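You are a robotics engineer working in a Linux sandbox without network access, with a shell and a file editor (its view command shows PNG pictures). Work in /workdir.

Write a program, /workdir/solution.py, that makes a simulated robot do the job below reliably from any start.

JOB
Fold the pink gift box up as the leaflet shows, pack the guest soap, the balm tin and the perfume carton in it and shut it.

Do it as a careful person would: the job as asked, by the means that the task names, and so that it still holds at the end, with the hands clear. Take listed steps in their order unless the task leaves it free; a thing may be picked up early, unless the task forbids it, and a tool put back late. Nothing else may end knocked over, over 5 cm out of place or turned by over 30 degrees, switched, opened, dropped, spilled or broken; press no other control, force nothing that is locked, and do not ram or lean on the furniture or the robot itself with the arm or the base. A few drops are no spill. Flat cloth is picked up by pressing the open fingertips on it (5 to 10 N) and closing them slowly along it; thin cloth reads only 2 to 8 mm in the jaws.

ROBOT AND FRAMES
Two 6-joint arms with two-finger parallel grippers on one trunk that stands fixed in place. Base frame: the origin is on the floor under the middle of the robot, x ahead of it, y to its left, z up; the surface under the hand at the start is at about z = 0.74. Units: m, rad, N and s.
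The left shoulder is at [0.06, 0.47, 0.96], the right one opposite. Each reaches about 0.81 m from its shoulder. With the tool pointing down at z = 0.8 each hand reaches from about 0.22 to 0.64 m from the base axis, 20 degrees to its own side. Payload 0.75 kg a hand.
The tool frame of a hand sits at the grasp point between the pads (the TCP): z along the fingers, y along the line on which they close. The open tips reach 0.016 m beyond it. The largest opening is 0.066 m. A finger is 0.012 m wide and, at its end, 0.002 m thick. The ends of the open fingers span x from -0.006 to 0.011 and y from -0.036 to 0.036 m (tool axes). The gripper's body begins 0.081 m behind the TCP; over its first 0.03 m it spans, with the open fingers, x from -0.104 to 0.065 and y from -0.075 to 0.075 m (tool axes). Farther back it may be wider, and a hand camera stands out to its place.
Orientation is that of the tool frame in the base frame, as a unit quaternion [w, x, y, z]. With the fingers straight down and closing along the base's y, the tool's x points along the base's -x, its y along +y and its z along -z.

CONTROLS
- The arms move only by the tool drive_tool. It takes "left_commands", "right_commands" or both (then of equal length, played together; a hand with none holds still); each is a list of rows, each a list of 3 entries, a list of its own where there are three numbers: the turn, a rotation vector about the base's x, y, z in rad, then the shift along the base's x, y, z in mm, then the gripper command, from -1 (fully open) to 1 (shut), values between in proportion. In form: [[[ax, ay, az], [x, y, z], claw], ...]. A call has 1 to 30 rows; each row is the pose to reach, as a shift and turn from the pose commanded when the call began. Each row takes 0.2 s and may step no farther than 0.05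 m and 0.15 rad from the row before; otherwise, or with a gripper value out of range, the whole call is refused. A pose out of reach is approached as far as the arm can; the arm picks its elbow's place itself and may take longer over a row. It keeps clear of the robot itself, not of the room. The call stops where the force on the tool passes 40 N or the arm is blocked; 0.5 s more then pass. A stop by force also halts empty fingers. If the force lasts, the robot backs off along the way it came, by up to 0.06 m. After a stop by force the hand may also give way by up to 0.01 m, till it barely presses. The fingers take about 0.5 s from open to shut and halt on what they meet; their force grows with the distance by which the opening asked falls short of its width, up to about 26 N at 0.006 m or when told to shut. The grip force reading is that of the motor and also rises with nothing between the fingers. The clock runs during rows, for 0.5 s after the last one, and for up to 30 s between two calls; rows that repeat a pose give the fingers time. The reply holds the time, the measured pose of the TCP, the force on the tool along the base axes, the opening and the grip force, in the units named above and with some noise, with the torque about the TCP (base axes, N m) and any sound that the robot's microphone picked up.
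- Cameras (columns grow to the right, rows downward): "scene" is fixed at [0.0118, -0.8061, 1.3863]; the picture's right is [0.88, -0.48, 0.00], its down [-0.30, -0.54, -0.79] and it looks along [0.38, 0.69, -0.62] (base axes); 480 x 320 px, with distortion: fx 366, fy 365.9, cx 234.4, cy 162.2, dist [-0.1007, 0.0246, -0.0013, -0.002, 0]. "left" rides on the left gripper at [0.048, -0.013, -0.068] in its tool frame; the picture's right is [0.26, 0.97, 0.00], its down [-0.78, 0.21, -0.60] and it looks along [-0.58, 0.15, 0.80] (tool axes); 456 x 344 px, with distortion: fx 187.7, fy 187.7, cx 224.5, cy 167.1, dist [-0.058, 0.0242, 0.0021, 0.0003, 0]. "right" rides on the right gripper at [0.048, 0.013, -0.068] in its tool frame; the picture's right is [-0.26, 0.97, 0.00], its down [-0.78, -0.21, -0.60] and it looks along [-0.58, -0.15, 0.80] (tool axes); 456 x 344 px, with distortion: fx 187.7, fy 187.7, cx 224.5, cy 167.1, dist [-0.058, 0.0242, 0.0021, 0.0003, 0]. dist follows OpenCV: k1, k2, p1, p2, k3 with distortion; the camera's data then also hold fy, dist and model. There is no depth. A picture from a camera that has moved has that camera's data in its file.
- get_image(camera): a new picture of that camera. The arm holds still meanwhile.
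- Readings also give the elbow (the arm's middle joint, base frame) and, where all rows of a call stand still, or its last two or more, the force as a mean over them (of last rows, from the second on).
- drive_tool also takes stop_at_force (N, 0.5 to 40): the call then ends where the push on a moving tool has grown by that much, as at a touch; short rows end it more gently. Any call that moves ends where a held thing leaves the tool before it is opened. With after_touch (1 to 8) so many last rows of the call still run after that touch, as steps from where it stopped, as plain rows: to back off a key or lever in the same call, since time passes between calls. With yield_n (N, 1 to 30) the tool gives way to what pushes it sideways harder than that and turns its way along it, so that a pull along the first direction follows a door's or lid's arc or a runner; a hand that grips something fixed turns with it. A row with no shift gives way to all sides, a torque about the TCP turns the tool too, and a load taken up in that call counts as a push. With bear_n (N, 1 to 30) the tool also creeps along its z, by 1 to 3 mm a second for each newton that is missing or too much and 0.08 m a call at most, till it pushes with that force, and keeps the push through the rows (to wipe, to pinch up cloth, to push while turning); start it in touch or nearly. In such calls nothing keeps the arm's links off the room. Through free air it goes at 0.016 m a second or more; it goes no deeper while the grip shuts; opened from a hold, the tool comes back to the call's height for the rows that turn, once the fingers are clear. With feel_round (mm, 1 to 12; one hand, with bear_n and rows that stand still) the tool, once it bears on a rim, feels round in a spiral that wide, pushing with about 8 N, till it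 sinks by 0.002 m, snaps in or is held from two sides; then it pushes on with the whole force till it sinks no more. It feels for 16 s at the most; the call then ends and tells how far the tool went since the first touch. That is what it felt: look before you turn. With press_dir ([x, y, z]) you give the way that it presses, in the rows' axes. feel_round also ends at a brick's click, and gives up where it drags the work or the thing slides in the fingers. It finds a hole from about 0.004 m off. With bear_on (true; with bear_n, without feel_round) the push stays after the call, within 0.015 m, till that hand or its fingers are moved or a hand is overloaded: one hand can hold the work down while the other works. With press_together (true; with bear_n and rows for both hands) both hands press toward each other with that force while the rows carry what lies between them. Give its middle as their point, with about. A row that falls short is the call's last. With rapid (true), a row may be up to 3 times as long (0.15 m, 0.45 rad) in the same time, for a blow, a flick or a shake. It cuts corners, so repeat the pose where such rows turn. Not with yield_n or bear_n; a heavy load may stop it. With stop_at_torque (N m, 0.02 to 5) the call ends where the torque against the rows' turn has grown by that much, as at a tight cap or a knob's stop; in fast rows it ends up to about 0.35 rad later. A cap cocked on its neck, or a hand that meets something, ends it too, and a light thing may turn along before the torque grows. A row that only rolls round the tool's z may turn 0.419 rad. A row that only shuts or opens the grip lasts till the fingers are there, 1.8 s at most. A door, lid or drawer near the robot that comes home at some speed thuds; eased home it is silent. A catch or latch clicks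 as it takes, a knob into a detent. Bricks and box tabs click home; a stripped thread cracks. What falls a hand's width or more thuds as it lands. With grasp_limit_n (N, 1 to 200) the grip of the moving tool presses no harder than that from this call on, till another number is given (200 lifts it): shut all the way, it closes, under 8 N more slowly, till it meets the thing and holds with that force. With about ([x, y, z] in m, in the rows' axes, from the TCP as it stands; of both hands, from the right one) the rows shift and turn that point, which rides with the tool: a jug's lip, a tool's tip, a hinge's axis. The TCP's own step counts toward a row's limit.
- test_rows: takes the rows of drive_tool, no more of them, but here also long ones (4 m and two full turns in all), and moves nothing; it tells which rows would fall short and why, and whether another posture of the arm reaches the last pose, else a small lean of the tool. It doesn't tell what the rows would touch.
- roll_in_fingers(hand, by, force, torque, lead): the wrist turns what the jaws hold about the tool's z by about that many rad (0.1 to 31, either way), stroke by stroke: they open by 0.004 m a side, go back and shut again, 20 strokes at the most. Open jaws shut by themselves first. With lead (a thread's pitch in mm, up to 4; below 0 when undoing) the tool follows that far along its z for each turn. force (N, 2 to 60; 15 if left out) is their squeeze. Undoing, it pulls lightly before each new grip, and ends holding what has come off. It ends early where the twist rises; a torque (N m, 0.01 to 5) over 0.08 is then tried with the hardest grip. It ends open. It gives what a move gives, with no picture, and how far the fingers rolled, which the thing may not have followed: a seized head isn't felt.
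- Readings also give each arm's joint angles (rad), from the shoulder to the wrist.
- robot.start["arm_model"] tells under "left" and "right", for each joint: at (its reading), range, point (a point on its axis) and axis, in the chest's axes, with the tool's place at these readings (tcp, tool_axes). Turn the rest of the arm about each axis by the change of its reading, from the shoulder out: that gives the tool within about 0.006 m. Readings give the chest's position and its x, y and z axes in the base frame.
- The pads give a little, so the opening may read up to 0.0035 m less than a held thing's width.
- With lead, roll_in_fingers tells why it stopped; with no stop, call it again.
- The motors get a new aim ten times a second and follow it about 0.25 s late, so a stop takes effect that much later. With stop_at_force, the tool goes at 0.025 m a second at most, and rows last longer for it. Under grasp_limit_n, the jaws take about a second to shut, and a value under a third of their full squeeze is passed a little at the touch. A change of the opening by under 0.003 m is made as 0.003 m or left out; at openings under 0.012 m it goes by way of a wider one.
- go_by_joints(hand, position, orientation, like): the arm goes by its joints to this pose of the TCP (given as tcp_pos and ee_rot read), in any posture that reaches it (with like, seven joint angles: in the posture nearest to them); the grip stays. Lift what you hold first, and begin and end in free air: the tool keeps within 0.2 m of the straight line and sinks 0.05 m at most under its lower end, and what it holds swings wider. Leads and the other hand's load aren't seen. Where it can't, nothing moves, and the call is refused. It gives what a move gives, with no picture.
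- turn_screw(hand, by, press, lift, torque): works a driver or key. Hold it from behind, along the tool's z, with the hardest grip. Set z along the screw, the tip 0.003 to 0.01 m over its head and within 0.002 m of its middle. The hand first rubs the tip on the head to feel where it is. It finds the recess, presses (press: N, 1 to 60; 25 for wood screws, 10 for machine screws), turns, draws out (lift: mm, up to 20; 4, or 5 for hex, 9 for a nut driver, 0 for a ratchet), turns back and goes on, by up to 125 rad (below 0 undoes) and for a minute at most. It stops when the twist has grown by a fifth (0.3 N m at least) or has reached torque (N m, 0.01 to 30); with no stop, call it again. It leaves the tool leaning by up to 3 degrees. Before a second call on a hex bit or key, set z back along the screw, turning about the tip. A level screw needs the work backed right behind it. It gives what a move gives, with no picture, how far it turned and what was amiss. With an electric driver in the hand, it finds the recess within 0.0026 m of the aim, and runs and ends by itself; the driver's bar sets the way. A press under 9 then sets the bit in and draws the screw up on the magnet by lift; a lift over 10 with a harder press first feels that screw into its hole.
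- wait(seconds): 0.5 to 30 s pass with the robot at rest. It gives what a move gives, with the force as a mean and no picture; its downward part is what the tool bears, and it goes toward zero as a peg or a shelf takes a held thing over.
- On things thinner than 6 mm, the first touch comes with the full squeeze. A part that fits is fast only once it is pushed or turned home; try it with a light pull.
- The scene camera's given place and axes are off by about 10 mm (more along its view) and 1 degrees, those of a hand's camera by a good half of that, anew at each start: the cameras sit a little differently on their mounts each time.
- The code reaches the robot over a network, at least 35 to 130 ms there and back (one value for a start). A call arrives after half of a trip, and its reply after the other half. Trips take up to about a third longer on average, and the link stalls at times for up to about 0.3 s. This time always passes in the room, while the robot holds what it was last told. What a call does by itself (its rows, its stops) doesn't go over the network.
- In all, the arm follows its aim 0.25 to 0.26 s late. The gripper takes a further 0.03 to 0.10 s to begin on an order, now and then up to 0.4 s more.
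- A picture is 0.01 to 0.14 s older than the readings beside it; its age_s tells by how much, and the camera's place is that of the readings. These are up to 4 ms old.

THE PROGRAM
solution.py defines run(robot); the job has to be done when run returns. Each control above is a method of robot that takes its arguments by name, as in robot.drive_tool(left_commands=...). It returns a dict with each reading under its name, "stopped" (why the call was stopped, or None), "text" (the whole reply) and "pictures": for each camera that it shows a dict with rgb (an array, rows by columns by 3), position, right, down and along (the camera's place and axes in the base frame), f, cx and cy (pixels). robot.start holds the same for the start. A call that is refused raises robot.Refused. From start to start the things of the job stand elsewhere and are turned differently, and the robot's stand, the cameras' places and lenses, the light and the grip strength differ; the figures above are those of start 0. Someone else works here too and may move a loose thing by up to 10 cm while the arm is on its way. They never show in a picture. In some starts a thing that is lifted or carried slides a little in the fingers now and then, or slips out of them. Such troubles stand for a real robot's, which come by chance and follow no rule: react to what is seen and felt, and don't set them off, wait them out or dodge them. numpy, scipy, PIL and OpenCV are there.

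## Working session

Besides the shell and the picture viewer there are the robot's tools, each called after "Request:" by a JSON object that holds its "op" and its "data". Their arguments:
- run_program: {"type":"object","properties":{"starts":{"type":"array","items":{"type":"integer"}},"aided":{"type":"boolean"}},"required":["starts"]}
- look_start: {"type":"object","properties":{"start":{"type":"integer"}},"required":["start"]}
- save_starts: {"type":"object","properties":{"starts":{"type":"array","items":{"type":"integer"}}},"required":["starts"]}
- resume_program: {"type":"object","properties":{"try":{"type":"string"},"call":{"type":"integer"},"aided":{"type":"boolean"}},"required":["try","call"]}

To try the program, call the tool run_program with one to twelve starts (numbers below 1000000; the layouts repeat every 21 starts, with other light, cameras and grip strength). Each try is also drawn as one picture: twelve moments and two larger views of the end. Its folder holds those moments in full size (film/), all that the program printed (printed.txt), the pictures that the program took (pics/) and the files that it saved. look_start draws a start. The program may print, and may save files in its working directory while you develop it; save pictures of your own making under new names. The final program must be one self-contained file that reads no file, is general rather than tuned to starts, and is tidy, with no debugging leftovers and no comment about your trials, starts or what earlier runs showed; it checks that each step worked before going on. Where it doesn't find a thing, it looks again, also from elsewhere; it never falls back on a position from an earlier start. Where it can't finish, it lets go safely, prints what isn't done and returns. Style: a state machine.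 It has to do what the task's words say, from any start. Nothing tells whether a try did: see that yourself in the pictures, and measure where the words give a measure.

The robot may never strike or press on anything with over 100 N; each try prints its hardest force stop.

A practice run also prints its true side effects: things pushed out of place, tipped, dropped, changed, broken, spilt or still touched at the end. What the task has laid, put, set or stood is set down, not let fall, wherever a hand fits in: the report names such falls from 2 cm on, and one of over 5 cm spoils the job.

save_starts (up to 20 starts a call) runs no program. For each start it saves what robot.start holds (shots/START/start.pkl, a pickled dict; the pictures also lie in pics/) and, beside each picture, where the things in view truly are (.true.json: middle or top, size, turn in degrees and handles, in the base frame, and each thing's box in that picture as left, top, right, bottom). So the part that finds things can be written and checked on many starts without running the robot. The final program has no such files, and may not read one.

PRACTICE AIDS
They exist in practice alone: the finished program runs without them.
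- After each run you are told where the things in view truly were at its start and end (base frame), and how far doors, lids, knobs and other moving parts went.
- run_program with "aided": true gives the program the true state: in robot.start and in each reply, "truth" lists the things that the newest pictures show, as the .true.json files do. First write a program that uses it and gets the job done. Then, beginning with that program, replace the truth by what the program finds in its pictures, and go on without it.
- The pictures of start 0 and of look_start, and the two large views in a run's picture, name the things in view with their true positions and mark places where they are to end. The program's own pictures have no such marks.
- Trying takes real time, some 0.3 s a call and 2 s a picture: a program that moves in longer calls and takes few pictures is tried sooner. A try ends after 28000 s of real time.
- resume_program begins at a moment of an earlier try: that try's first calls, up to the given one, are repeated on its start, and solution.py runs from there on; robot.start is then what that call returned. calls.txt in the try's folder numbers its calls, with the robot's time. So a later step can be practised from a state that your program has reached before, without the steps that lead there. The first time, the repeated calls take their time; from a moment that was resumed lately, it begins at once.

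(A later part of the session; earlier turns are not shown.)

```bash
cd /workdir && cat src/50_job.py | head -520
```

```text
# ---------------------------------------------------------------- the job

# Viewpoints (distance, tilt, spin, lean, ahead) from which the arms are calibrated.
HIGH_VIEWS = ((520, 50, 0, 10, 0), (520, 5, -80, 0, 20), (380, 20, -45, 0, 0),
              (330, 15, 0, 10, 0), (400, 35, 50, 10, 0))
LOW_VIEWS = ((290, 38, 0, 0, 0), (250, 55, 0, 5, 0), (230, 30, 45, 5, 0), (220, 8, 80, 0, 0),
             (220, 5, 0, 0, 0), (270, -15, -70, 0, 15), (220, 10, -90, 0, 0), (240, 30, -60, 0, 0))
ENDS = 1, -1
SIDES, WINGS = [("side", end) for end in ENDS], [("wing", end) for end in ENDS]
FRONT_EARS, BACK_EARS = [("front ear", end) for end in ENDS], [("back ear", end) for end in ENDS]
FRONT = ["front", "top", "inner"]
LOCKED = dict(zip(SIDES + FRONT_EARS + FRONT, (89, 89, 90, 90, 89, 84, 95)))
FIRST_STATES = "sides", "hook", "tuck", "flap"      # of the four stages
NEED_ROOM = "ears", "hook", "front", "tuck", "wings", "flap", "back", "shut"
HARD_GRIP, EDGE_GRIP, LIGHT_GRIP = 200, 9, 6
PRESS = 22      # a fingertip's push that keeps the box from sliding


class Job:
    """The state machine: each state is a method that does one step and names the next state."""

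    def __init__(self, robot):
        self.rig = Rig(robot)
        self.right, self.left = self.arms = self.rig.arms
        self.room, self.box, self.stages = Room(), None, []
        self.gifts, self.packed, self.sightings = {}, set(), []
        self.unsure = []        # the creases that the present step may change
        self.dip = {arm: CARD for arm in self.arms}     # how low a tip has to go to meet an edge
        self.ground = {arm: 0.0 for arm in self.arms}   # the height at which it feels the table
        self.state, self.troubled, self.tries = "survey", None, Counter()

    def run(self):
        try:
            while self.state != "done":
                self.state = self.step()
            print("The box is folded, packed and shut.")
        except GiveUp as reason:
            print(f"Gave up: {reason}. Not done: {', '.join(self.undone())}.")
        finally:
            self.let_go()

    def undone(self):
        folded = self.box is not None and self.walls_stand() and self.box["back"] > 20
        return (["folding the box"] * (not folded)
                + ["packing the " + gift.name for gift in GIFTS if gift not in self.packed]
                + ["shutting the lid"])

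    def step(self):
        if self.state != "recover":
            self.troubled, self.unsure = self.state, []
        try:
            if self.state in NEED_ROOM and not self.has_room(8, 16):
                return "turn"
            return getattr(self, self.state)()
        except Trouble as trouble:
            print(f"Trouble at '{self.state}': {trouble}")
            return "recover"

    def recover(self):
        """Take the hands away, look at the box afresh and try the step again."""
        self.attempt("getting out of trouble", 25)
        self.let_go()
        if self.troubled != "survey":
            self.look(*self.unsure)
        return self.troubled

    def attempt(self, what, limit):
        self.tries[what] += 1
        if self.tries[what] > limit:
            raise GiveUp(f"{limit} tries failed at: {what}")
        return self.tries[what] - 1

    # ---- moving

    def other(self, arm):
        return self.left if arm is self.right else self.right

    def hand_at(self, end):
        return self.right if facing(self.right, self.box.place[2]) == end else self.left

    def go(self, arm, *way, **options):
        """Move a hand through poses in the world; the other one, if it is idle, makes way."""
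        other = self.other(arm)
        balls = np.array([hand_balls(pose) for pose in way])[:, :, None] - hand_balls(other.goal())
        gap = (norm(balls, axis=-1) - HAND_BALLS[:, 3] - HAND_BALLS[:, 3:]).min()
        if gap < 40 and other.goal().p[2] > 130:
            self.rest(other)
        self.rig.move({arm: way}, **options)

    def work(self, arm, *way, **options):
        """Move a hand through poses in the box frame."""
        self.go(arm, *self.on_box(arm, way), **options)

    def work_both(self, *ways, step):
        self.rig.move({arm: self.on_box(arm, way) for arm, way in zip(self.arms, ways)}, step)

    def on_box(self, arm, way):
        return [pose.at(self.box.place).raised(self.ground[arm]) for pose in way]

    def shortfall(self, arm):
        """How far a hand is from where it was told to be, in the box frame."""
        return (arm.goal().p - arm.pose().p) @ Rz(self.box.place[2])

    def resting(self, arm):
        return viewpoint(arm, V(380, -330 * arm.side, 0), 420, 10, lean=10)

    def rising(self, arm, height=100):
        pose = arm.goal()
        return [pose, pose.raised(max(height - pose.p[2], 0))]

    def rest(self, *arms):
        self.rig.move({arm: self.rising(arm) + [self.resting(arm)] for arm in arms})

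    def let_go(self):
        """Release what is pinched, back the fingers out the way they point and rest the arms."""
        for arm in sorted(self.arms, key=lambda arm: norm(arm.row.force)):
            pose = arm.pose().opened(min(arm.width + 12, FULL_OPEN) * (arm.width > 1))
            ways = [pose._replace(p=pose.p - 70 * pose.R[:, 2]).raised(10), pose.raised(70)]
            if pose.p[2] < 130:
                with suppress(Trouble):
                    away = max(ways, key=lambda way: min(self.room.margin(arm, way), 10))
                    self.rig.move({arm: [pose, pose, pose, away]}, 12)
        for arm in self.arms:
            with suppress(Trouble):
                self.rest(arm)
            with suppress(Trouble):
                self.rig.jump(arm, self.resting(arm))

    def hover(self, arm, pose):
        """Go to a pose over the box and see from there that the box hasn't moved."""
        self.work(arm, pose, pose, grasp_limit_n=HARD_GRIP)
        self.check_box(arm)

    def check_box(self, arm):
        if misfit([self.rig.picture(arm)], self.box, self.room.leaflet) > 0.05:
            raise Trouble("the box isn't where it was")

    def pin(self, arm, pose, force):
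        self.hover(arm, pose.raised(70))
        self.work(arm, pose, pose.pushing(z=-force), step=12)

    # ---- looking

    def look(self, *unsure, at=(0, 20, 10)):
        """Measure the box from both hands; if the fit is poor, again from farther off."""
        for search, distance, tilt in ((False, 300, 38), (True, 420, 40), (True, 480, 30)):
            target = placed(V(at), self.box.place)[0]
            self.rig.move({arm: self.rising(arm) + [self.outlook(arm, target, distance, tilt)]
                           for arm in self.arms})
            if self.measure([panel.name for panel in PANELS[1:]] if search else unsure, search):
                return
        raise Trouble("the box doesn't look as it should")

    def outlook(self, arm, target, distance, tilt):
        poses = [viewpoint(arm, target, distance, tilt, lean=lean) for lean in (8, 0, 20, -10, 30)]
        return max(poses, key=lambda pose: min(self.room.margin(arm, pose), 30))

    def measure(self, unsure, search=False):
        views = [self.rig.picture(arm) for arm in self.arms]
        box = measure_box(views, self.box, unsure, search)
        good = misfit(views, box, self.room.leaflet) < 0.04
        if good:
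            self.box = box
        return good

    def tour(self, arm, viewpoints, margin):
        """Pictures of the blank from those viewpoints at which the hand has room."""
        views = []
        for numbers in viewpoints:
            pose = viewpoint(arm, placed(V((0, 25, 0)), self.box.place)[0], *numbers)
            if self.room.margin(arm, pose) > margin:
                self.go(arm, pose, pose)
                views.append(self.rig.picture(arm))
        self.rest(arm)
        return views

    def calibrate(self, views):
        turn, origin = Rz(self.box.place[2]), self.box.place * V(1, 1, 0)
        group = [(view, (view.eye - origin) @ turn, turn.T @ view.axes)
                 for view in views if locate_camera(view, self.box)]
        if any(sum(view.arm is arm for view, _, _ in group) < 2 for arm in self.arms):
            raise Trouble("the flat box isn't seen well enough")
        self.box, miss = calibrate(self.arms, self.sightings + [group], self.box)
        if miss > 2.5:
            raise Trouble("the pictures of the flat box disagree")
        self.sightings.append(group)

    def find_gifts(self, gifts, views=()):
        """Find the gifts in the views at hand, and in new ones from more and more places."""
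        views, missing = list(views), list(gifts)
        for y, x in ((None, None), (330, 380), (170, 380), (450, 450), (250, 520)):
            if y:
                self.rig.move({arm: self.rising(arm, 160) + [self.outlook(arm, V(x, -y * arm.side, 0), 420, 10)]
                               for arm in self.arms})
                views = [self.rig.picture(arm) for arm in self.arms]
            found = {gift: find_gift(views, gift, self.room) for gift in missing}
            self.gifts.update({gift: place for gift, place in found.items() if place is not None})
            missing = [gift for gift in missing if found[gift] is None]
            if not missing:
                return
        raise Trouble(f"the {missing[0].name} is nowhere to be seen")

    # ---- getting ready

    def survey(self):
        """Find the blank, calibrate the arms on it and map the table."""
        self.attempt("finding the things", 3)
        for arm in sorted(self.arms, key=lambda arm: arm.side * arm.pose().p[1]):
            self.rig.jump(arm, self.resting(arm))
        sides = [self.rig.picture(arm) for arm in self.arms]
        scene = self.rig.picture()
        self.rig.move({arm: [viewpoint(arm, V(390, -60, 0), 480, 40, lean=10)] for arm in self.arms})
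        views = [self.rig.picture(arm) for arm in self.arms]
        self.box, self.sightings = find_blank(views + [scene]), []
        self.rest(self.left)
        for arm in self.arms:
            views += self.tour(arm, HIGH_VIEWS, 15)
            fit_mount(arm, [view for view in views if view.arm is arm])
        self.calibrate(views)
        views += sides
        for view in views:
            view.eye, view.axes = view.arm.eye(view.joints)
        if locate_camera(scene, self.box):
            views.append(scene)
        self.room = Room(find_table(views))
        self.room.leaflet = find_leaflet(views, self.box, self.room)
        self.find_gifts(GIFTS, views)
        self.stages = plan_stages(self.room, self.arms, self.box)
        return "clear"

    def gift_hand(self, gift):
        return self.right if gift is CARTON else self.left

    def keep_out(self):
        """A tree of the points that the box and the hands will cover in the stages to come."""
        boxes = [self.box] + [stage.box.moved(before.box.place)
                              for before, stage in zip(self.stages, self.stages[1:])]
        return cKDTree(np.vstack([swept(self.room, *pair) for pair in zip(boxes, self.stages)]))

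    def clear(self):
        """Put aside any gift that lies where the box or the hands will be."""
        keep_out = self.keep_out()
        for gift in sorted(GIFTS, key=lambda gift: -self.gifts[gift][0]):
            place, arm = self.gifts[gift], self.gift_hand(gift)
            handy = self.room.margin(arm, gift_grip(arm).at(turned_alike(gift, place))).max() > 20
            if gift_room(keep_out, gift, place) < 20 or not handy:
                if self.attempt("putting aside the " + gift.name, 99) < 4:
                    self.put_aside(arm, gift, *self.pick(arm, gift))
                    return "clear"
        return "drag" if len(self.stages) == 4 else "turn"

    def put_aside(self, arm, gift, grip, place):
        others = [self.gifts[other] for other in GIFTS if other is not gift]
        spot = choose_spot(self.room, self.keep_out(), arm, grip, gift, place, others)
        self.put(arm, gift, grip, place, spot)
        if not self.spot_gift(arm, gift):
            self.find_gifts([gift])
        self.rest(arm)

    def spot_gift(self, arm, gift):
        """Measure a gift under the hand; tell if it is there."""
        place = find_gift([self.rig.picture(arm)], gift, self.room)
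        if place is not None:
            self.gifts[gift] = place
        return place is not None

    def pick(self, arm, gift, goal=None):
        """Take hold of a gift where it is seen to lie; gives the grip and its frame."""
        for _ in range(4):
            grip, place = choose_grip(self.room, arm, gift, self.gifts[gift], goal)
            self.go(arm, *[grip.at(place).raised(70).opened(FULL_OPEN)] * 2)
            if not self.spot_gift(arm, gift):
                self.find_gifts([gift])
                continue
            shift = wrap(self.gifts[gift] - place, V(1e4, 1e4, 180)) * V(1, 1, gift is not TIN)
            if norm(shift) < 15:
                break
        else:
            raise Trouble(f"the {gift.name} isn't where it was seen")
        place = place + shift
        self.go(arm, grip.at(place).raised(25).opened(FULL_OPEN), grip.at(place).opened(gift.width + 18), step=15)
        self.go(arm, *[grip.at(place)] * 3, grasp_limit_n=LIGHT_GRIP)
        self.check_gift(arm, gift)
        return grip, place

    def put(self, arm, gift, grip, start, goal, floor=0):
        """Carry a gift no higher than is needed and set it down; in trouble, take it back."""
        things = np.vstack([self.box.edges()[0]] + [placed(gift_corners(other), self.gifts[other])
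                                                    for other in GIFTS if other is not gift])
        aside = cKDTree(np.linspace(start[:2], goal[:2], 40)).query(things[:, :2])[0]
        height = 14 + np.max(things[:, 2] - np.interp(aside, (55, 60, 130, 131), (0, 50, 50, 500)), initial=0)
        try:
            self.go(arm, grip.at(start).raised(height), grip.at(goal).raised(height), carrying=True, step=20)
            self.check_gift(arm, gift)
            if floor:
                self.check_box(arm)
        except Trouble:
            if self.holds(arm, gift):
                back = grip.at(start).raised(height)
                self.go(arm, *self.rising(arm, back.p[2]), back)
                self.set_down(arm, grip.at(start), 16)
            raise
        self.gifts[gift] = goal
        self.set_down(arm, grip.at(goal).raised(floor), 7 if floor else 16)

    def set_down(self, arm, pose, play):
        self.go(arm, pose.raised(6), pose, pose, carrying=True, step=12)
        pose = pose.opened(arm.width + play)
        self.go(arm, pose, pose, pose)
        self.go(arm, pose.raised(50), *[pose.raised(70).opened(FULL_OPEN)] * 3, grasp_limit_n=HARD_GRIP)

    def holds(self, arm, gift):
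        return abs(arm.width - gift.width) < 5

    def check_gift(self, arm, gift):
        if not self.holds(arm, gift):
            raise Trouble(f"the {gift.name} isn't in the fingers")

    def has_room(self, loss, enough):
        """Whether the hands have enough room for the stage, or nearly as much as was planned."""
        stage = self.stages[0]
        planned, actual = (min(self.room.margin(arm, pose.at(place)) for arm, pose in stage.poses)
                           for place in (stage.box.place, self.box.place))
        return actual > min(planned - loss, enough)

    def in_place(self):
        off = wrap(self.box.place - self.stages[0].box.place, V(1e4, 1e4, 360))
        return self.has_room(5, 20) and norm(off[:2]) < 20 and abs(off[2]) < 6

    def drag(self):
        """Slide the flat blank into place under the fingertips of both hands."""
        self.look()
        if self.in_place():
            return "sharpen"
        self.attempt("sliding the flat box into place", 7)
        start = self.box.place
        places = [p for p in route(self.room, self.box, self.stages[0].box.place) if abs(p[2] - start[2]) < 56]
        turn = places[-1][2] - start[2]
        places = V(start, *places, places[-1] + np.clip(turn, -4, 4) * UP)
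        ways = drag_poses(self.room, self.arms, places)
        for arm, poses in ways.items():
            pulls = 4.5 * unit(np.diff([pose.p for pose in poses], axis=0)) - 7 * UP
            self.go(arm, poses[0].raised(40))
            ways[arm] = [poses[0], poses[0].pushing(z=-7), poses[0].pushing(*pulls[0]),
                         *[pose.pushing(*pull) for pose, pull in zip(poses[1:], pulls)],
                         poses[-1].pushing(z=-7), poses[-1], poses[-1].raised(50)]
        self.rig.move(ways, step=12, abreast=True)
        self.box = self.box.moved(places[-2])
        return "drag"

    def sharpen(self):
        """Calibrate again from close by, in postures like those of the work."""
        self.attempt("calibrating the arms", 3)
        self.rest(self.left)
        self.calibrate([view for arm in self.arms for view in self.tour(arm, LOW_VIEWS, 20)])
        self.look()
        return "sides"

    def advance(self):
        """Leave a finished stage, and see whether the gifts still lie where they did."""
        self.rest(*self.arms)
        views = [self.rig.picture(arm) for arm in self.arms]
        for gift in GIFTS:
            place = find_gift(views, gift, self.room)
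            if place is not None and norm((place - self.gifts[gift])[:2]) > 25:
                self.gifts[gift] = place
        self.stages.pop(0)
        return "clear"

    def turn(self):
        """Carry the box by a side wall to the place of the stage."""
        if self.in_place():
            return FIRST_STATES[-len(self.stages)]
        self.attempt("turning the box", 16)
        places = route(self.room, self.box, self.stages[0].box.place)
        usual = self.left if wrap((places[0][2] + places[-1][2]) / 2) < 15 else self.right

        def margin(arm, end):
            grip = side_grip(arm, end, self.box["side", end])
            return min(*self.room.margin(arm, grip.at([self.box.place] + places)), 18)

        arm, end = max(product((usual, self.other(usual)), (-1, 1)), key=lambda choice: margin(*choice))
        grip = side_grip(arm, end, self.box["side", end])
        self.rest(self.other(arm))
        self.hover(arm, grip.opened(30).raised(50))
        self.work(arm, grip.opened(30), grip, grip, grip, step=20)
        self.check_pinch(arm, "side wall")
        self.go(arm, *[grip.raised(3).at(place) for place in [self.box.place] + places], step=15)
        self.box = self.box.moved(places[-1])
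        self.work(arm, grip, *[grip.opened(30)] * 3, grip.opened(30).raised(50))
        self.look(*[("side", end)] * (not self.walls_stand()))
        return "turn"

    # ---- folding

    def prise(self, arm, leaf):
        """Give a flat panel a first bend, enough to get a fingertip under its edge."""
        self.hover(arm, leaf.lever(arm, 0, 6, leaf.depth + 10).raised(67))
        for inset, lift in leaf.levers:
            self.lever(arm, leaf, inset, lift)
        self.box[leaf.name] = 8
        self.look(leaf.name, at=leaf.sight())

    def lever(self, arm, leaf, inset, lift):
        """One fingertip stands inside the hinge while the other lifts the edge by friction."""
        width = leaf.depth + inset - 1
        level = np.degrees(self.dip[arm] / width)

        def pressing(tilt, opening=0):
            pose = leaf.lever(arm, inset, tilt, max(width, opening))
            return pose.opened(opening).pushing(z=-PRESS)

        while self.room.margin(arm, pressing(-lift).at(self.box.place)) < 8 and lift > 18:
            lift -= 2
        down = leaf.lever(arm, inset, level, width + 7)
        self.work(arm, *[down.raised(20)] * 2, down, down.pushing(z=-4), step=8)
        for level in (level, level - 1):
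            self.work(arm, *[pressing(level, width - 3).pushing(z=-5)] * 3, grasp_limit_n=EDGE_GRIP)
            # An outer tip that sticks on the table draws the hand outward as the jaws close.
            drawn = self.shortfall(arm)[:2] @ cs(leaf.azimuth)
            if arm.width + drawn < width + 2.3:
                break
        inset -= np.clip(drawn - 1.5, 0, 5)
        self.ground[arm] = np.clip(self.ground[arm] - 0.6 * (self.shortfall(arm)[2] + 0.5), -2, 3)
        self.work(arm, *[pressing(level, width - 3)] * 3, *map(pressing, np.linspace(level, -lift, 8)))
        held = arm.width > leaf.depth - 12
        free = pressing(-4, width + 7)
        self.work(arm, pressing(-4), free, free, free, free.pushing(), free.pushing().raised(20))
        if not held:
            self.dip[arm] = np.clip(self.dip[arm] + (-0.5 if drawn > 2.5 else 0.35), 1, 5)
            raise Trouble(f"the edge of the {spoken(leaf.name)} slipped off the finger")

    def swing(self, arm, leaf, angle, radius=0.7, extra=0, last_tilt=25):
        """Slip a fingertip under a prised panel and fold it over by an angle; it springs back."""
        self.work(arm, leaf.wedge(arm, leaf.depth + 14, 60), leaf.wedge(arm, leaf.depth + 12, 15),
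                  grasp_limit_n=HARD_GRIP)
        self.work(arm, leaf.wedge(arm, leaf.depth + 10, 2.8), leaf.wedge(arm, leaf.depth - 10, 2.8, 1.5), step=5)
        way = [leaf.under(arm, a, radius * leaf.depth, 1.5 + a / 60 + np.interp(a, (130, 145), (0, extra)),
                          np.interp(a, (50, 110), (42, last_tilt))) for a in np.linspace(20, angle, 14)]
        self.work(arm, *way[:5], step=8)
        shifts = np.linspace(np.clip(self.shortfall(arm), -8, 8), ZERO, 10)
        self.work(arm, *map(Pose.shifted, way[4:], shifts), step=8)
        self.work(arm, *[pose.pushing() for pose in way[:1:-1]], leaf.wedge(arm, leaf.depth + 10, 70), step=15)

    def fold(self, arm, leaf, angle, extra=0):
        """Crease a panel by swinging it over."""
        self.attempt("folding the " + spoken(leaf.name), 8)
        self.unsure = [leaf.name]
        if self.box[leaf.name] < 10:
            self.prise(arm, leaf)
        self.pin(self.other(arm), leaf.pin(self.other(arm)), 18)
        self.swing(arm, leaf, angle, extra=extra)
        self.box[leaf.name] = sprung_back(angle)
        self.look(leaf.name, at=leaf.sight())

    def sides(self):
        for end in ENDS:
            if self.box["side", end] < 58:
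                self.fold(self.hand_at(end), side_leaf(end), 141)
                return "sides"
        return "ears"

    def ears(self):
        for end, (name, way, angle) in product(ENDS, (("front ear", -1, 155), ("back ear", 1, 150))):
            if self.box[name, end] < 62:
                self.attempt("folding the ears", 9)
                self.fold_ear(self.hand_at(end), (name, end), way, angle)
                self.look(("side", end))
                return "ears"
        return "advance"

    def check_pinch(self, arm, what):
        if not 1 < arm.width < 5:
            raise Trouble(f"the {what} isn't in the fingers")

    def fold_ear(self, arm, ear, way, angle):
        """Pinch an ear and turn it in by an angle; it springs back."""
        name, end = ear
        grip = ear_grip(arm, end, way, self.box[ear], self.box["side", end])
        self.unsure = [ear, ("side", end)]
        self.hover(arm, grip.opened(30).raised(60))
        self.work(arm, grip.opened(30), grip, grip, grip, step=20)
        self.check_pinch(arm, name)
        self.work(arm, *[ear_grip(arm, end, way, a) for a in np.linspace(self.box[ear], angle, 10)], step=12)
        self.check_pinch(arm, name)
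        self.box[ear] = sprung_back(angle - 8)
        self.work(arm, *[ear_grip(arm, end, way, a) for a in np.linspace(angle, 104, 4)])
        free = ear_grip(arm, end, way, 104).opened(36)
        self.work(arm, free, free, free, free.raised(60))

    def hook(self):
        """Crease the top of the front wall beforehand, so that it will hook over the ears."""
        right, left = self.arms
        if self.box["top"] + self.box["inner"] > 62:
            return "front"
        self.attempt("creasing the top of the front wall", 5)
        self.unsure = ["top", "front"]
        if self.box["top"] + self.box["inner"] < 12:
            self.prise(right, TOP_LEAF)
        self.pin(left, TOP_LEAF.pin(left), 20)
        self.swing(right, TOP_LEAF, 50, last_tilt=42)
        self.swing(right, TOP_LEAF._replace(width=0), 155, 0.52, 3, 42)
        self.box["top"] = 74
        self.look("top", "front", at=TOP_LEAF.sight())
        return "hook"

    def land(self, end):
        self.work(self.left, brace(self.left, end, FULL_OPEN, 75))
        self.work(self.left, brace(self.left, end, FULL_OPEN), brace(self.left, end, FULL_OPEN, 4, PRESS), step=12)

    def draw(self, end):
        # Drawing the left wall drags the tip toward the shoulder, which adds to its push.
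        forces = np.linspace(PRESS, PRESS - 7 * (end < 0), 9)
        self.work(self.left, *[brace(self.left, end, width, 4, force)
                               for width, force in zip(np.r_[np.linspace(66, 39, 8), 39], forces)])

    def leave(self, end):
        self.work(self.left, *[brace(self.left, end, width, height)
                               for width, height in ((39, 4), (44, 7), (52, 8), (60, 8), (60, 75))], step=20)
```

```bash
cd /workdir && sed -n 520,720p src/50_job.py; cat dev/wrap.py; cat mk.sh tr.sh d.sh ed.py L.py
```

```text
    def walls_stand(self):
        return min(self.box[name] for name in SIDES + ["front"]) > 78

    def front(self):
        """Roll the front wall over the ears and lock it; a click tells that it is locked."""
        if self.walls_stand() and self.rig.clicks:
            self.box.update(LOCKED)
            return "advance"
        self.attempt("locking the front wall", 5)
        self.unsure, self.rig.clicks = FRONT + SIDES, 0
        if self.walls_stand():
            self.hover(self.right, front_grip(self.right).opened(50).raised(50))
            self.work(self.right, front_grip(self.right).opened(50))
        else:
            self.roll()
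        self.lock()
        self.box.update(LOCKED)
        self.look(*self.unsure)
        return "front"

    def roll(self):
        """Stand the front wall up and hook its top over one ear, then over the other."""
        right, left = self.arms
        if self.box["front"] < 8:
            self.pin(left, touch(left, (25, 36, 4), -90, 44), 18)
            self.work(right, nip(right, 0, 30, 70), nip(right, 0, 30), step=20)
            self.work(right, *[nip(right, 0)] * 4, *[nip(right, a, force=3) for a in (10, 20, 30, 38)], step=10)
            self.work(right, nip(right, 14), *[nip(right, 14, 30)] * 3, nip(right, 14, 30, 60), step=20)
            self.box["front"] = 12
            self.look("front", at=(0, -30, 10))
        self.land(1)
        self.work(right, before_front(right, -150, 45), before_front(right, -135, 10))
        self.work(right, before_front(right, -115, 2), before_front(right, -100, 2),
                  before_front(right, -88, 3).pushing(y=2), front_push(right, 22, 3),
                  front_push(right, 40, 4), front_push(right, 55, 4.5), step=8)
        self.draw(1)
        self.work(right, front_push(right, 60, 4.5), front_push(right, 75, 5), front_push(right, 88, 6.5), step=8)
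        self.work(right, *[front_roll(right, -22, 30, 10, 20).pushing(y=5.5)] * 2, step=5)
        self.work(right, *[front_roll(right, -22, 30, 0, 20).pushing(y=4, z=-12)] * 2, step=5)
        self.leave(1)
        self.land(-1)
        self.work(right, *[front_roll(right, -22, 30, 8, 20).pushing(y=5.5)] * 2, step=5)
        self.draw(-1)
        self.work(right, front_roll(right, -12, 30).pushing(y=4, z=-3),
                  front_roll(right, 5, 28).pushing(y=1, z=-10), step=5)
        self.leave(-1)
        self.rest(left)
        for dip, height in ((22, 24), (40, 21), (60, 20), (75, 18)):
            self.work(right, *[front_roll(right, dip, height).pushing(z=-12)] * 2, step=4)

    def lock(self):
        """Pinch the inner wall against the front wall until its tabs snap into their slots."""
        right = self.right
        pinch = touch(right, (0, -50, 13), 90, 0)
        self.work(right, *[pinch] * 5, step=20)
        for _ in range(4):
            if right.width < 11.5:
                break
            low = pinch.raised(-6.5)
            self.work(right, *[pinch.opened(26)] * 3, *[low.opened(26).pushing(z=-5)] * 2)
            self.work(right, *[low] * 4)
        locked = right.width < 11.5
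        self.work(right, *[pinch.raised(-1).pushing(z=-6)] * 2)
        self.work(right, *[pinch.opened(30)] * 3, pinch.opened(30).raised(77), step=20)
        if not self.rig.clicks and locked:
            self.work(right, rim_hold(right, z=75))
            self.work(right, rim_hold(right), *[rim_hold(right).pushing(z=-14)] * 2, rim_hold(right, z=75), step=10)

    def tuck(self):
        """Crease the back ears fully against the side walls, so that they clear the back wall."""
        for ear in BACK_EARS:
            if self.box[ear] < 86:
                self.attempt("creasing the back ears", 6)
                arm, angles = self.hand_at(ear[1]), np.linspace(74, 172, 9)
                self.pin(self.other(arm), floor_pin(self.other(arm), ear[1]), 14)
                self.work(arm, ear_squeeze(arm, ear[1], 74, 18).raised(45), grasp_limit_n=HARD_GRIP)
                self.work(arm, ear_squeeze(arm, ear[1], 74, 18), *[ear_squeeze(arm, ear[1], a, -2) for a in angles],
                          *[ear_squeeze(arm, ear[1], 172).opened(0)] * 2, step=15)
                width = arm.width
                self.work(arm, *[ear_squeeze(arm, ear[1], a, 12) for a in angles[:0:-1]],
                          ear_squeeze(arm, ear[1], 90, 12).raised(45))
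                self.look()
                self.box[ear] = 90 if 4 < width < 11 else 80
                return "tuck"
        return "wings"

    def wings(self):
        for end in ENDS:
            if self.box["wing", end] < 80:
                self.fold(self.hand_at(end), wing_leaf(end, self.stages[0].lean), 178, 2)
                return "wings"
        return "advance"

    def flap(self):
        if self.box["flap"] < 48:
            self.fold(self.left, FLAP_LEAF, 125)
            return "flap"
        return "back"

    def back(self):
        """Tip the box to get a finger under the lid, and fold the back wall up."""
        right, left = self.arms
        if self.box["back"] > 20:
            return "pack"
        self.attempt("folding the back wall", 4)
        self.unsure = ["back", "lid"]
        grip = front_grip(right)
        self.hover(right, grip.opened(34).raised(50))
        self.work(right, grip.opened(34), step=20)
        self.work(right, *[grip] * 4, front_grip(right, 8), front_grip(right, 16), step=5)
        self.work(left, behind_lid(left, 270, 120), behind_lid(left, 250, 50), behind_lid(left, 230, 12), behind_lid(left, 170, 14), step=20)
        self.work(right, front_grip(right, 8), grip, grip.pushing(z=-10), step=5)
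        way = [lid_push(left, back, max(8, self.box["lid"]), out, 0, 1.5)
               for back, out in ((15, 75), (30, 60), (45, 45), (60, 45), (82, 45))]
        self.work(left, *way, step=12)
        self.work(left, *[pose.pushing() for pose in way[:0:-1]], behind_lid(left, 230, 60), behind_lid(left, 240, 130), step=20)
        self.work(right, grip, *[grip.opened(34)] * 3, grip.opened(34).raised(50))
        self.box["back"] = 33
        self.look("back", "lid", at=(0, 50, 40))
        return "back"

    # ---- packing and shutting

    def pack(self):
        for gift in GIFTS:
            if gift not in self.packed:
                self.attempt("packing the " + gift.name, 7)
                arm = self.gift_hand(gift)
                self.rest(*self.arms)
                berth = placed(V(BERTH[gift]), self.box.place)[0] + self.box.place[2] * UP
                grip, place = self.pick(arm, gift, berth)
                if carry_room(self.room, arm, grip, berth) <= 10:
                    self.put_aside(arm, gift, grip, place)
                    return "pack"
                self.put(arm, gift, grip, place, berth, CARD)
                quality, place = fit_gift([self.rig.picture(arm)], gift, berth)
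                if quality < 0.55 or norm((place - berth)[:2]) > 18:
                    raise Trouble(f"the {gift.name} doesn't lie in its place in the box")
                self.go(arm, *self.rising(arm, 160))
                self.packed.add(gift)
                self.look(at=(0, 30, 40))
                return "pack"
        return "shut"

    def shut(self):
        """Raise the lid, press its flap in behind the front wall and press the lid home."""
        right, left = self.arms
        back, lid = self.box["back"], max(self.box["lid"], 5)
        if back > 80 and back + lid > 172:
            return "done"
        self.attempt("shutting the lid", 4)
        self.unsure = ["back", "lid", "flap"]
        self.hover(right, rim_hold(right, z=75))
        self.work(right, rim_hold(right), rim_hold(right).pushing(z=-16), step=10)
        self.work(left, behind_lid(left, 240, 150), behind_lid(left, 230, 60),
                  lid_push(left, back, lid, 56, off=20), grasp_limit_n=HARD_GRIP)
        self.work(left, *[lid_push(left, a, lid, 56, np.interp(a + lid, (25, 50, 65, 95), (0, 30, 46, 62)), 1.4)
                          for a in np.linspace(back + 10, 90, 4)],
                  *[lid_push(left, 90, a, 56, 62, 2) for a in (max(lid, 25), 50)], step=8)
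        self.work(left, lid_push(left, 90, 51, 56, 62))
        self.work(right, rim_hold(right), rim_hold(right, -43, 52), rim_hold(right, -80, 53),
                  before_flap(right, -95, 80), step=10)
        self.work(right, viewpoint(right, V(0, -20, 40), 230, 55, lean=5))
        self.box["back"], self.box["lid"] = 90, 51
        for lid in (64, None):
            self.measure(["back", "lid"])
            pose = left.pose()
            tip = pose.p + pose.R @ V(2.5, -pose.width / 2 - 1, TIP) - self.box.place * V(1, 1, 0)
            x, y, z = tip @ Rz(self.box.place[2])
            out = np.hypot(y - WALL_Y, z - 42.5)
            if lid:
                self.work(left, *[straddle(left, lid, x, out)] * 2, step=5)
                self.box["back"], self.box["lid"] = 90, lid
        lid = self.box["lid"] + self.box["back"] - 90

        def hold(angle, y=0, z=0):
            return straddle(left, angle, x, out).pushing(y=-y, z=-z)

        flap = self.box["flap"]
        self.work(right, before_flap(right, -95, 80))
        self.work(right, flap_push(right, lid, flap, off=10), flap_push(right, lid, flap), step=5)
        self.work_both([flap_push(right, lid, a, 4) for a in (78, 92, 106)],
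                       [hold(64, y) for y in (0, 0, 1, 2, 3)], step=4)
        self.work_both([flap_push(right, a, 106, 4) for a in np.linspace(lid, 77, 9)],
                       [hold(64 + (79 - lid) * t, 3, t) for t in np.linspace(0, 1, 9)], step=100)
        self.work_both([before_flap(right, -48, 47).pushing(y=3), before_flap(right, -56, 50), before_flap(right, -70, 58)],
                       [hold(84, 3, 5), hold(84, 3, 5), hold(86, 1, 5), hold(88, 0, 5)], step=4)
        self.work(right, before_flap(right, -110, 80))
        self.work(left, hold(90, 0, 6), step=5)
        self.work(left, hold(90), hold(82), step=2)
        self.box["back"], self.box["lid"], self.box["flap"] = 88, 92, 88
        self.look("back", "lid", at=(0, 0, 30))
        return "shut"


def run(robot):
    Job(robot).run()


# ======== development only ========
import pickle, glob, time, copy, traceback
np.set_printoptions(precision=1,suppress=True,linewidth=200)
import builtins
OUT=[]
def print(*a):
    t=' '.join(map(str,a)); OUT.append(t); open('detail.txt','a').write(t+'\n')
LOG=[]; TRUTH={}; SNAP={}; LAST={}
def tplace(t): return V(t['centre'][0]*1000,t['centre'][1]*1000,t['yaw'])
def tname(n): return 'pink gift box '+({'front':'front wall','top':'wall top','inner':'inner wall','back':'back wall','flap':'lid flap'}.get(n,n) if isinstance(n,str) else ('right ' if n[1]>0 else 'left ')+n[0].replace('wing','lid wing'))
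def short(n): return n if isinstance(n,str) else ''.join(w[0] for w in n[0].split())+'+-'[n[1]<0]
def note(r):
    LAST.update({k:v for k,v in r.items() if k!='pictures'})
    for t in r.get('truth') or []: TRUTH[t['name']]=t
    if r.get('heard'): print('   heard',r['heard'])
    if r.get('stopped'): print('   STOP',r['stopped'][:110],[f'{f.name}:{f.lineno}' for f in traceback.extract_stack()[-8:-4]])
_call=Rig.call
def call(self,tool,**k):
    r=_call(self,tool,**k); note(r); LOG.append(dict(tool=tool,k=k,r=r,truth=dict(TRUTH))); return r
Rig.call=call
def key(r): return (round(r['clock'],1),tuple(r['left_tcp_pos']))
_step=Job.step
def step(self):
    robot=self.rig.robot; self.rig.robot=None; s=self.sightings
    if self.state not in ('survey','clear','drag','sharpen','plan'): self.sightings=[]
    SNAP[key(LAST)]=pickle.dumps(freeze(self)); self.rig.robot=robot; self.sightings=s
    print(f'[{len(LOG)}] {LAST["clock"]:.1f} {self.state}')
    if self.state==globals().get('STOP'): return 'done'
    return _step(self)
Job.step=step
def tbox(T=TRUTH): return Box(np.r_[tplace(T['pink gift box']),[T.get(tname(p.name),{}).get('now',0) for p in PANELS[1:]]])
SEEN={}
def state():
    if 'pink gift box' not in TRUTH: return ''
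    b=tbox(); t=TRUTH['pink gift box']; o=''
    for n,v in [('@',tuple(int(round(x)) for x in b.place)),('tilt',t.get('tilt'))]+[(short(p.name),round(b[p.name])) for p in PANELS[1:]]:
        if SEEN.get(n,0)!=v and (n in('@','tilt') or abs(SEEN.get(n,0)-v)>1): o+=f' {n}={v}'.replace(', ',','); SEEN[n]=v
    return o
_mb=measure_box
def measure_box(views,box,unsure,search=False):
    b=_mb(views,box,unsure,search); m=misfit(views,b,JOB.room.leaflet)
    LOG[-1]['look']=dict(cams=[(v.eye,v.axes) for v in views],prior=box.values.copy(),unsure=list(unsure),search=search,out=b.values.copy())
    if 'pink gift box' in TRUTH:
        t=tbox(); e=wrap(b.values-t.values)
        print(f'  LOOK err{e[:3]} mis {m:.3f}',' '.join(f'{short(p.name)} {b[p.name]:.0f}/{t[p.name]:.0f}' for p in PANELS[1:] if (p.name in unsure and not search) or abs(b[p.name]-t[p.name])>4),'|'+state())
    else: print(f'  LOOK {b.place} mis {m:.3f}',' '.join(f'{short(n)} {b[n]:.0f}' for n in unsure))
    return b
_mis=misfit
def misfit(views,box,leaflet=None):
    m=_mis(views,box,leaflet)
    if traceback.extract_stack()[-2].name=='check_box': print(f'.{len(LOG)-1} hovermis {m:.3f}')
    return m
_cal=calibrate
def calibrate(arms,s,blank):
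    b,m=_cal(arms,s,blank); print('  CAL',[len(g) for g in s],round(m,2),b.place-(tbox().place if TRUTH else 0),*[np.degrees(a.offset) for a in arms]); return b,m
_fg=find_gift
def find_gift(v,g,room):
    p=_fg(v,g,room)
    if v: print('  GIFT',g.name,p,'' if p is None or g.name not in TRUTH else wrap(p-tplace(TRUTH[g.name]),V(1e4,1e4,180)))
    return p
_move=Rig.move
def move(self,ways,*a,**k):
    try: _move(self,ways,*a,**k)
    finally:
        f=[x for x in traceback.extract_stack()[:-1] if x.name not in('go','work','work_both')][-1]; o=f'    .{len(LOG)-1} {f.name}:{f.lineno}'
        pl=JOB.box.place if JOB.box else ZERO; B=Rz(pl[2])
        for arm in ways:
            P,G=arm.pose(),arm.goal(); o+=f' {arm.name[0]}{(P.p+TIP*P.R[:,2]-pl*V(1,1,0))@B} e{(P.p+TIP*P.R[:,2]-G.p-TIP*G.R[:,2])@B} w{arm.width:.1f}'
        print(' '.join(o.split()).replace('[ ','['),'|'+state())
Rig.move=move
def freeze(o):
    import io
    class P(pickle.Pickler):
        def persistent_id(s,x): return x.__name__ if isinstance(x,type) and globals().get(x.__name__) is x else ('G',x.name) if isinstance(x,Gift) else None
    f=io.BytesIO(); P(f).dump(o); return f.getvalue()
def thaw(b):
    import io
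    class U(pickle.Unpickler):
        def persistent_load(s,n): return globals()[n] if isinstance(n,str) else [g for g in GIFTS if g.name==n[1]][0]
    return U(io.BytesIO(b)).load()
def run(robot):
    note(robot.start); LOG.append(dict(tool='start',r=robot.start,truth=dict(TRUTH))); t0=time.process_time()
    if robot.start['clock']>0:
        S=pickle.load(open(f'/workdir/runs/{FROM}/snap.pkl','rb')); k=min(S,key=lambda k:abs(k[0]-robot.start['clock'])); print('resume',k,robot.start['clock'])
        job=thaw(pickle.loads(S[k])); job.rig.robot=robot; LAST.setdefault('left_tcp_pos',k[1])
        if 'AT' in globals(): job.state=AT
        n=max(int(l.split()[0]) for l in open(f'/workdir/runs/{FROM}/calls.txt') if float(l.split()[1])<=robot.start['clock']+0.01); LOG.extend([dict(tool='old')]*n)
        if 'fix' in globals(): fix(job)
    else: job=Job(robot)
    globals()['JOB']=job
    try:
        job.run()
        if 'after' in globals(): after(job)
    except Exception as e:
        print('EXC',repr(e),[f'{f.name}:{f.lineno}' for f in traceback.extract_tb(e.__traceback__)][-6:])
    finally:
        print('calls',len(LOG),'pics',sum(l['tool']=='get_image' for l in LOG),'cpu',round(time.process_time()-t0),'clock',LAST['clock'])
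        builtins.print('\n'.join([o for o in OUT if o[0]!='.'][-2:]))
        job.rig.robot=None; SNAP[(1e9,0)]=pickle.dumps(freeze(job)) if globals().get('KEEP') else None
        pickle.dump(LOG,open('log.pkl','wb')); pickle.dump(SNAP,open('snap.pkl','wb'))
#!/bin/bash
# usage: mk.sh files... -> solution.py
cat "$@" > /workdir/solution.py; python3 -m py_compile /workdir/solution.py
#!/bin/bash
for d in /workdir/runs/$(printf %03d $1)_start*; do echo "== $(basename $d) $(tail -1 $d/detail.txt)"; grep -v '^\.' $d/detail.txt | awk '/^\[/{l=$1} /Trouble|EXC|Gave/{print l, $0}' | cut -c1-130; done
#!/bin/bash
# d.sh RUN START [from to]: overview, or details between two calls
f=$(ls /workdir/runs/$(printf %03d $1)_start$2/detail.txt)
if [ -z "$3" ]; then grep -v '^\.' $f; else awk -v a=$3 -v b=$4 '{ if (match($0,/^[.[][0-9]+/)) n=substr($0,2,RLENGTH-1)+0; if (n>=a && n<=b) print }' $f; fi
def sub(f,*pairs):
    f='/workdir/src/'+f if '/' not in f else f
    s=open(f).read()
    for a,b in zip(pairs[::2],pairs[1::2]):
        assert s.count(a)==1,(s.count(a),a)
        s=s.replace(a,b)
    open(f,'w').write(s)
def between(f,a,b,new):
    f='/workdir/src/'+f if '/' not in f else f
    s=open(f).read(); assert s.count(a)==1,(s.count(a),a)
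    i=s.index(a); j=s.index(b,i+len(a)); open(f,'w').write(s[:i]+new+s[j:])
import glob,json,pickle,time,sys,os
for _f in sorted(glob.glob('/workdir/src/*.py')): exec(compile(open(_f).read(),_f,'exec'))
from mont import mont
np.set_printoptions(precision=1,suppress=True,linewidth=200)
def load(n,s='*'): return pickle.load(open(glob.glob(f'/workdir/runs/{n:03d}_start{s}/log.pkl')[0],'rb'))
def shot(i):
    S=pickle.load(open(f'/workdir/shots/{i}/start.pkl','rb')); T={}
    for f in glob.glob(f'/workdir/shots/{i}/pics/*.true.json'):
        for t in json.load(open(f))['things']: T[t['name']]=t
    return S,T
def tplace(t): return V(t['centre'][0]*1000,t['centre'][1]*1000,t['yaw'])
def views_of(L,arms=None):
    arms=arms or [Arm(h,L[0]['r']) for h in('right','left')]; vs=[]
    for l in L[1:]:
        for a in arms: a.read(l['r'])
        for c,d in l['r']['pictures'].items(): v=View(d,{a.name:a for a in arms}.get(c)); v.d=d; v.truth=l['truth']; vs.append(v)
    return arms,vs
def bgr(v):
    d=v.d; K=V((d['f'],0,d['cx']),(0,d['fy'],d['cy']),(0,0,1)); return cv2.undistort(d['rgb'],K,d['dist'])[...,::-1].copy()
def classes(v):
    im=bgr(v)//2
    for m,c in((v.table,(160,80,0)),(v.pink,(120,60,255)),(v.paper,(255,255,255)),(v.gifts[SOAP],(0,255,0)),(v.gifts[TIN],(0,220,255)),(v.gifts[CARTON],(255,0,200))): im[m]=c
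    return im
def draw(v,polys,im=None,z=1,err=np.zeros(6),col=(0,255,0)):
    im=cv2.resize(bgr(v),None,fx=z,fy=z,interpolation=cv2.INTER_CUBIC) if im is None else im
    cv2.polylines(im,[np.int32(16*((v.pixels(p,err)+.5)*z-.5)) for p in polys],True,col,1,cv2.LINE_AA,4); return im
def tname(n): return 'pink gift box '+({'front':'front wall','top':'wall top','inner':'inner wall','back':'back wall','flap':'lid flap'}.get(n,n) if isinstance(n,str) else ('right ' if n[1]>0 else 'left ')+n[0].replace('wing','lid wing'))
def short(n): return n if isinstance(n,str) else ''.join(w[0] for w in n[0].split())+'+-'[n[1]<0]
def tbox(T): return Box(np.r_[tplace(T['pink gift box']),[T.get(tname(p.name),{}).get('now',0) for p in PANELS[1:]]])
def look_at(L,i):
    """views and data of the look that ended at or before call i"""
    i=min(i,len(L)-1)
    while 'look' not in L[i]: i-=1
    k=L[i]['look']; vs=[]; j=i
    for eye,axes in k['cams'][::-1]:
        while L[j]['tool']!='get_image': j-=1
        d=list(L[j]['r']['pictures'].values())[0]; v=View(d); v.d=d; v.eye,v.axes=eye,axes; vs.insert(0,v); j-=1
    return vs,k,L[i]['truth']
_src=open('/workdir/dev/wrap.py').read()
exec(_src[_src.index('def thaw'):_src.index('def run(')])
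def job_at(n,s,clock):
    S=pickle.load(open(f'/workdir/runs/{n:03d}_start{s}/snap.pkl','rb'))
    return thaw(pickle.loads(S[min(S,key=lambda k:abs(k[0]-clock))]))
```

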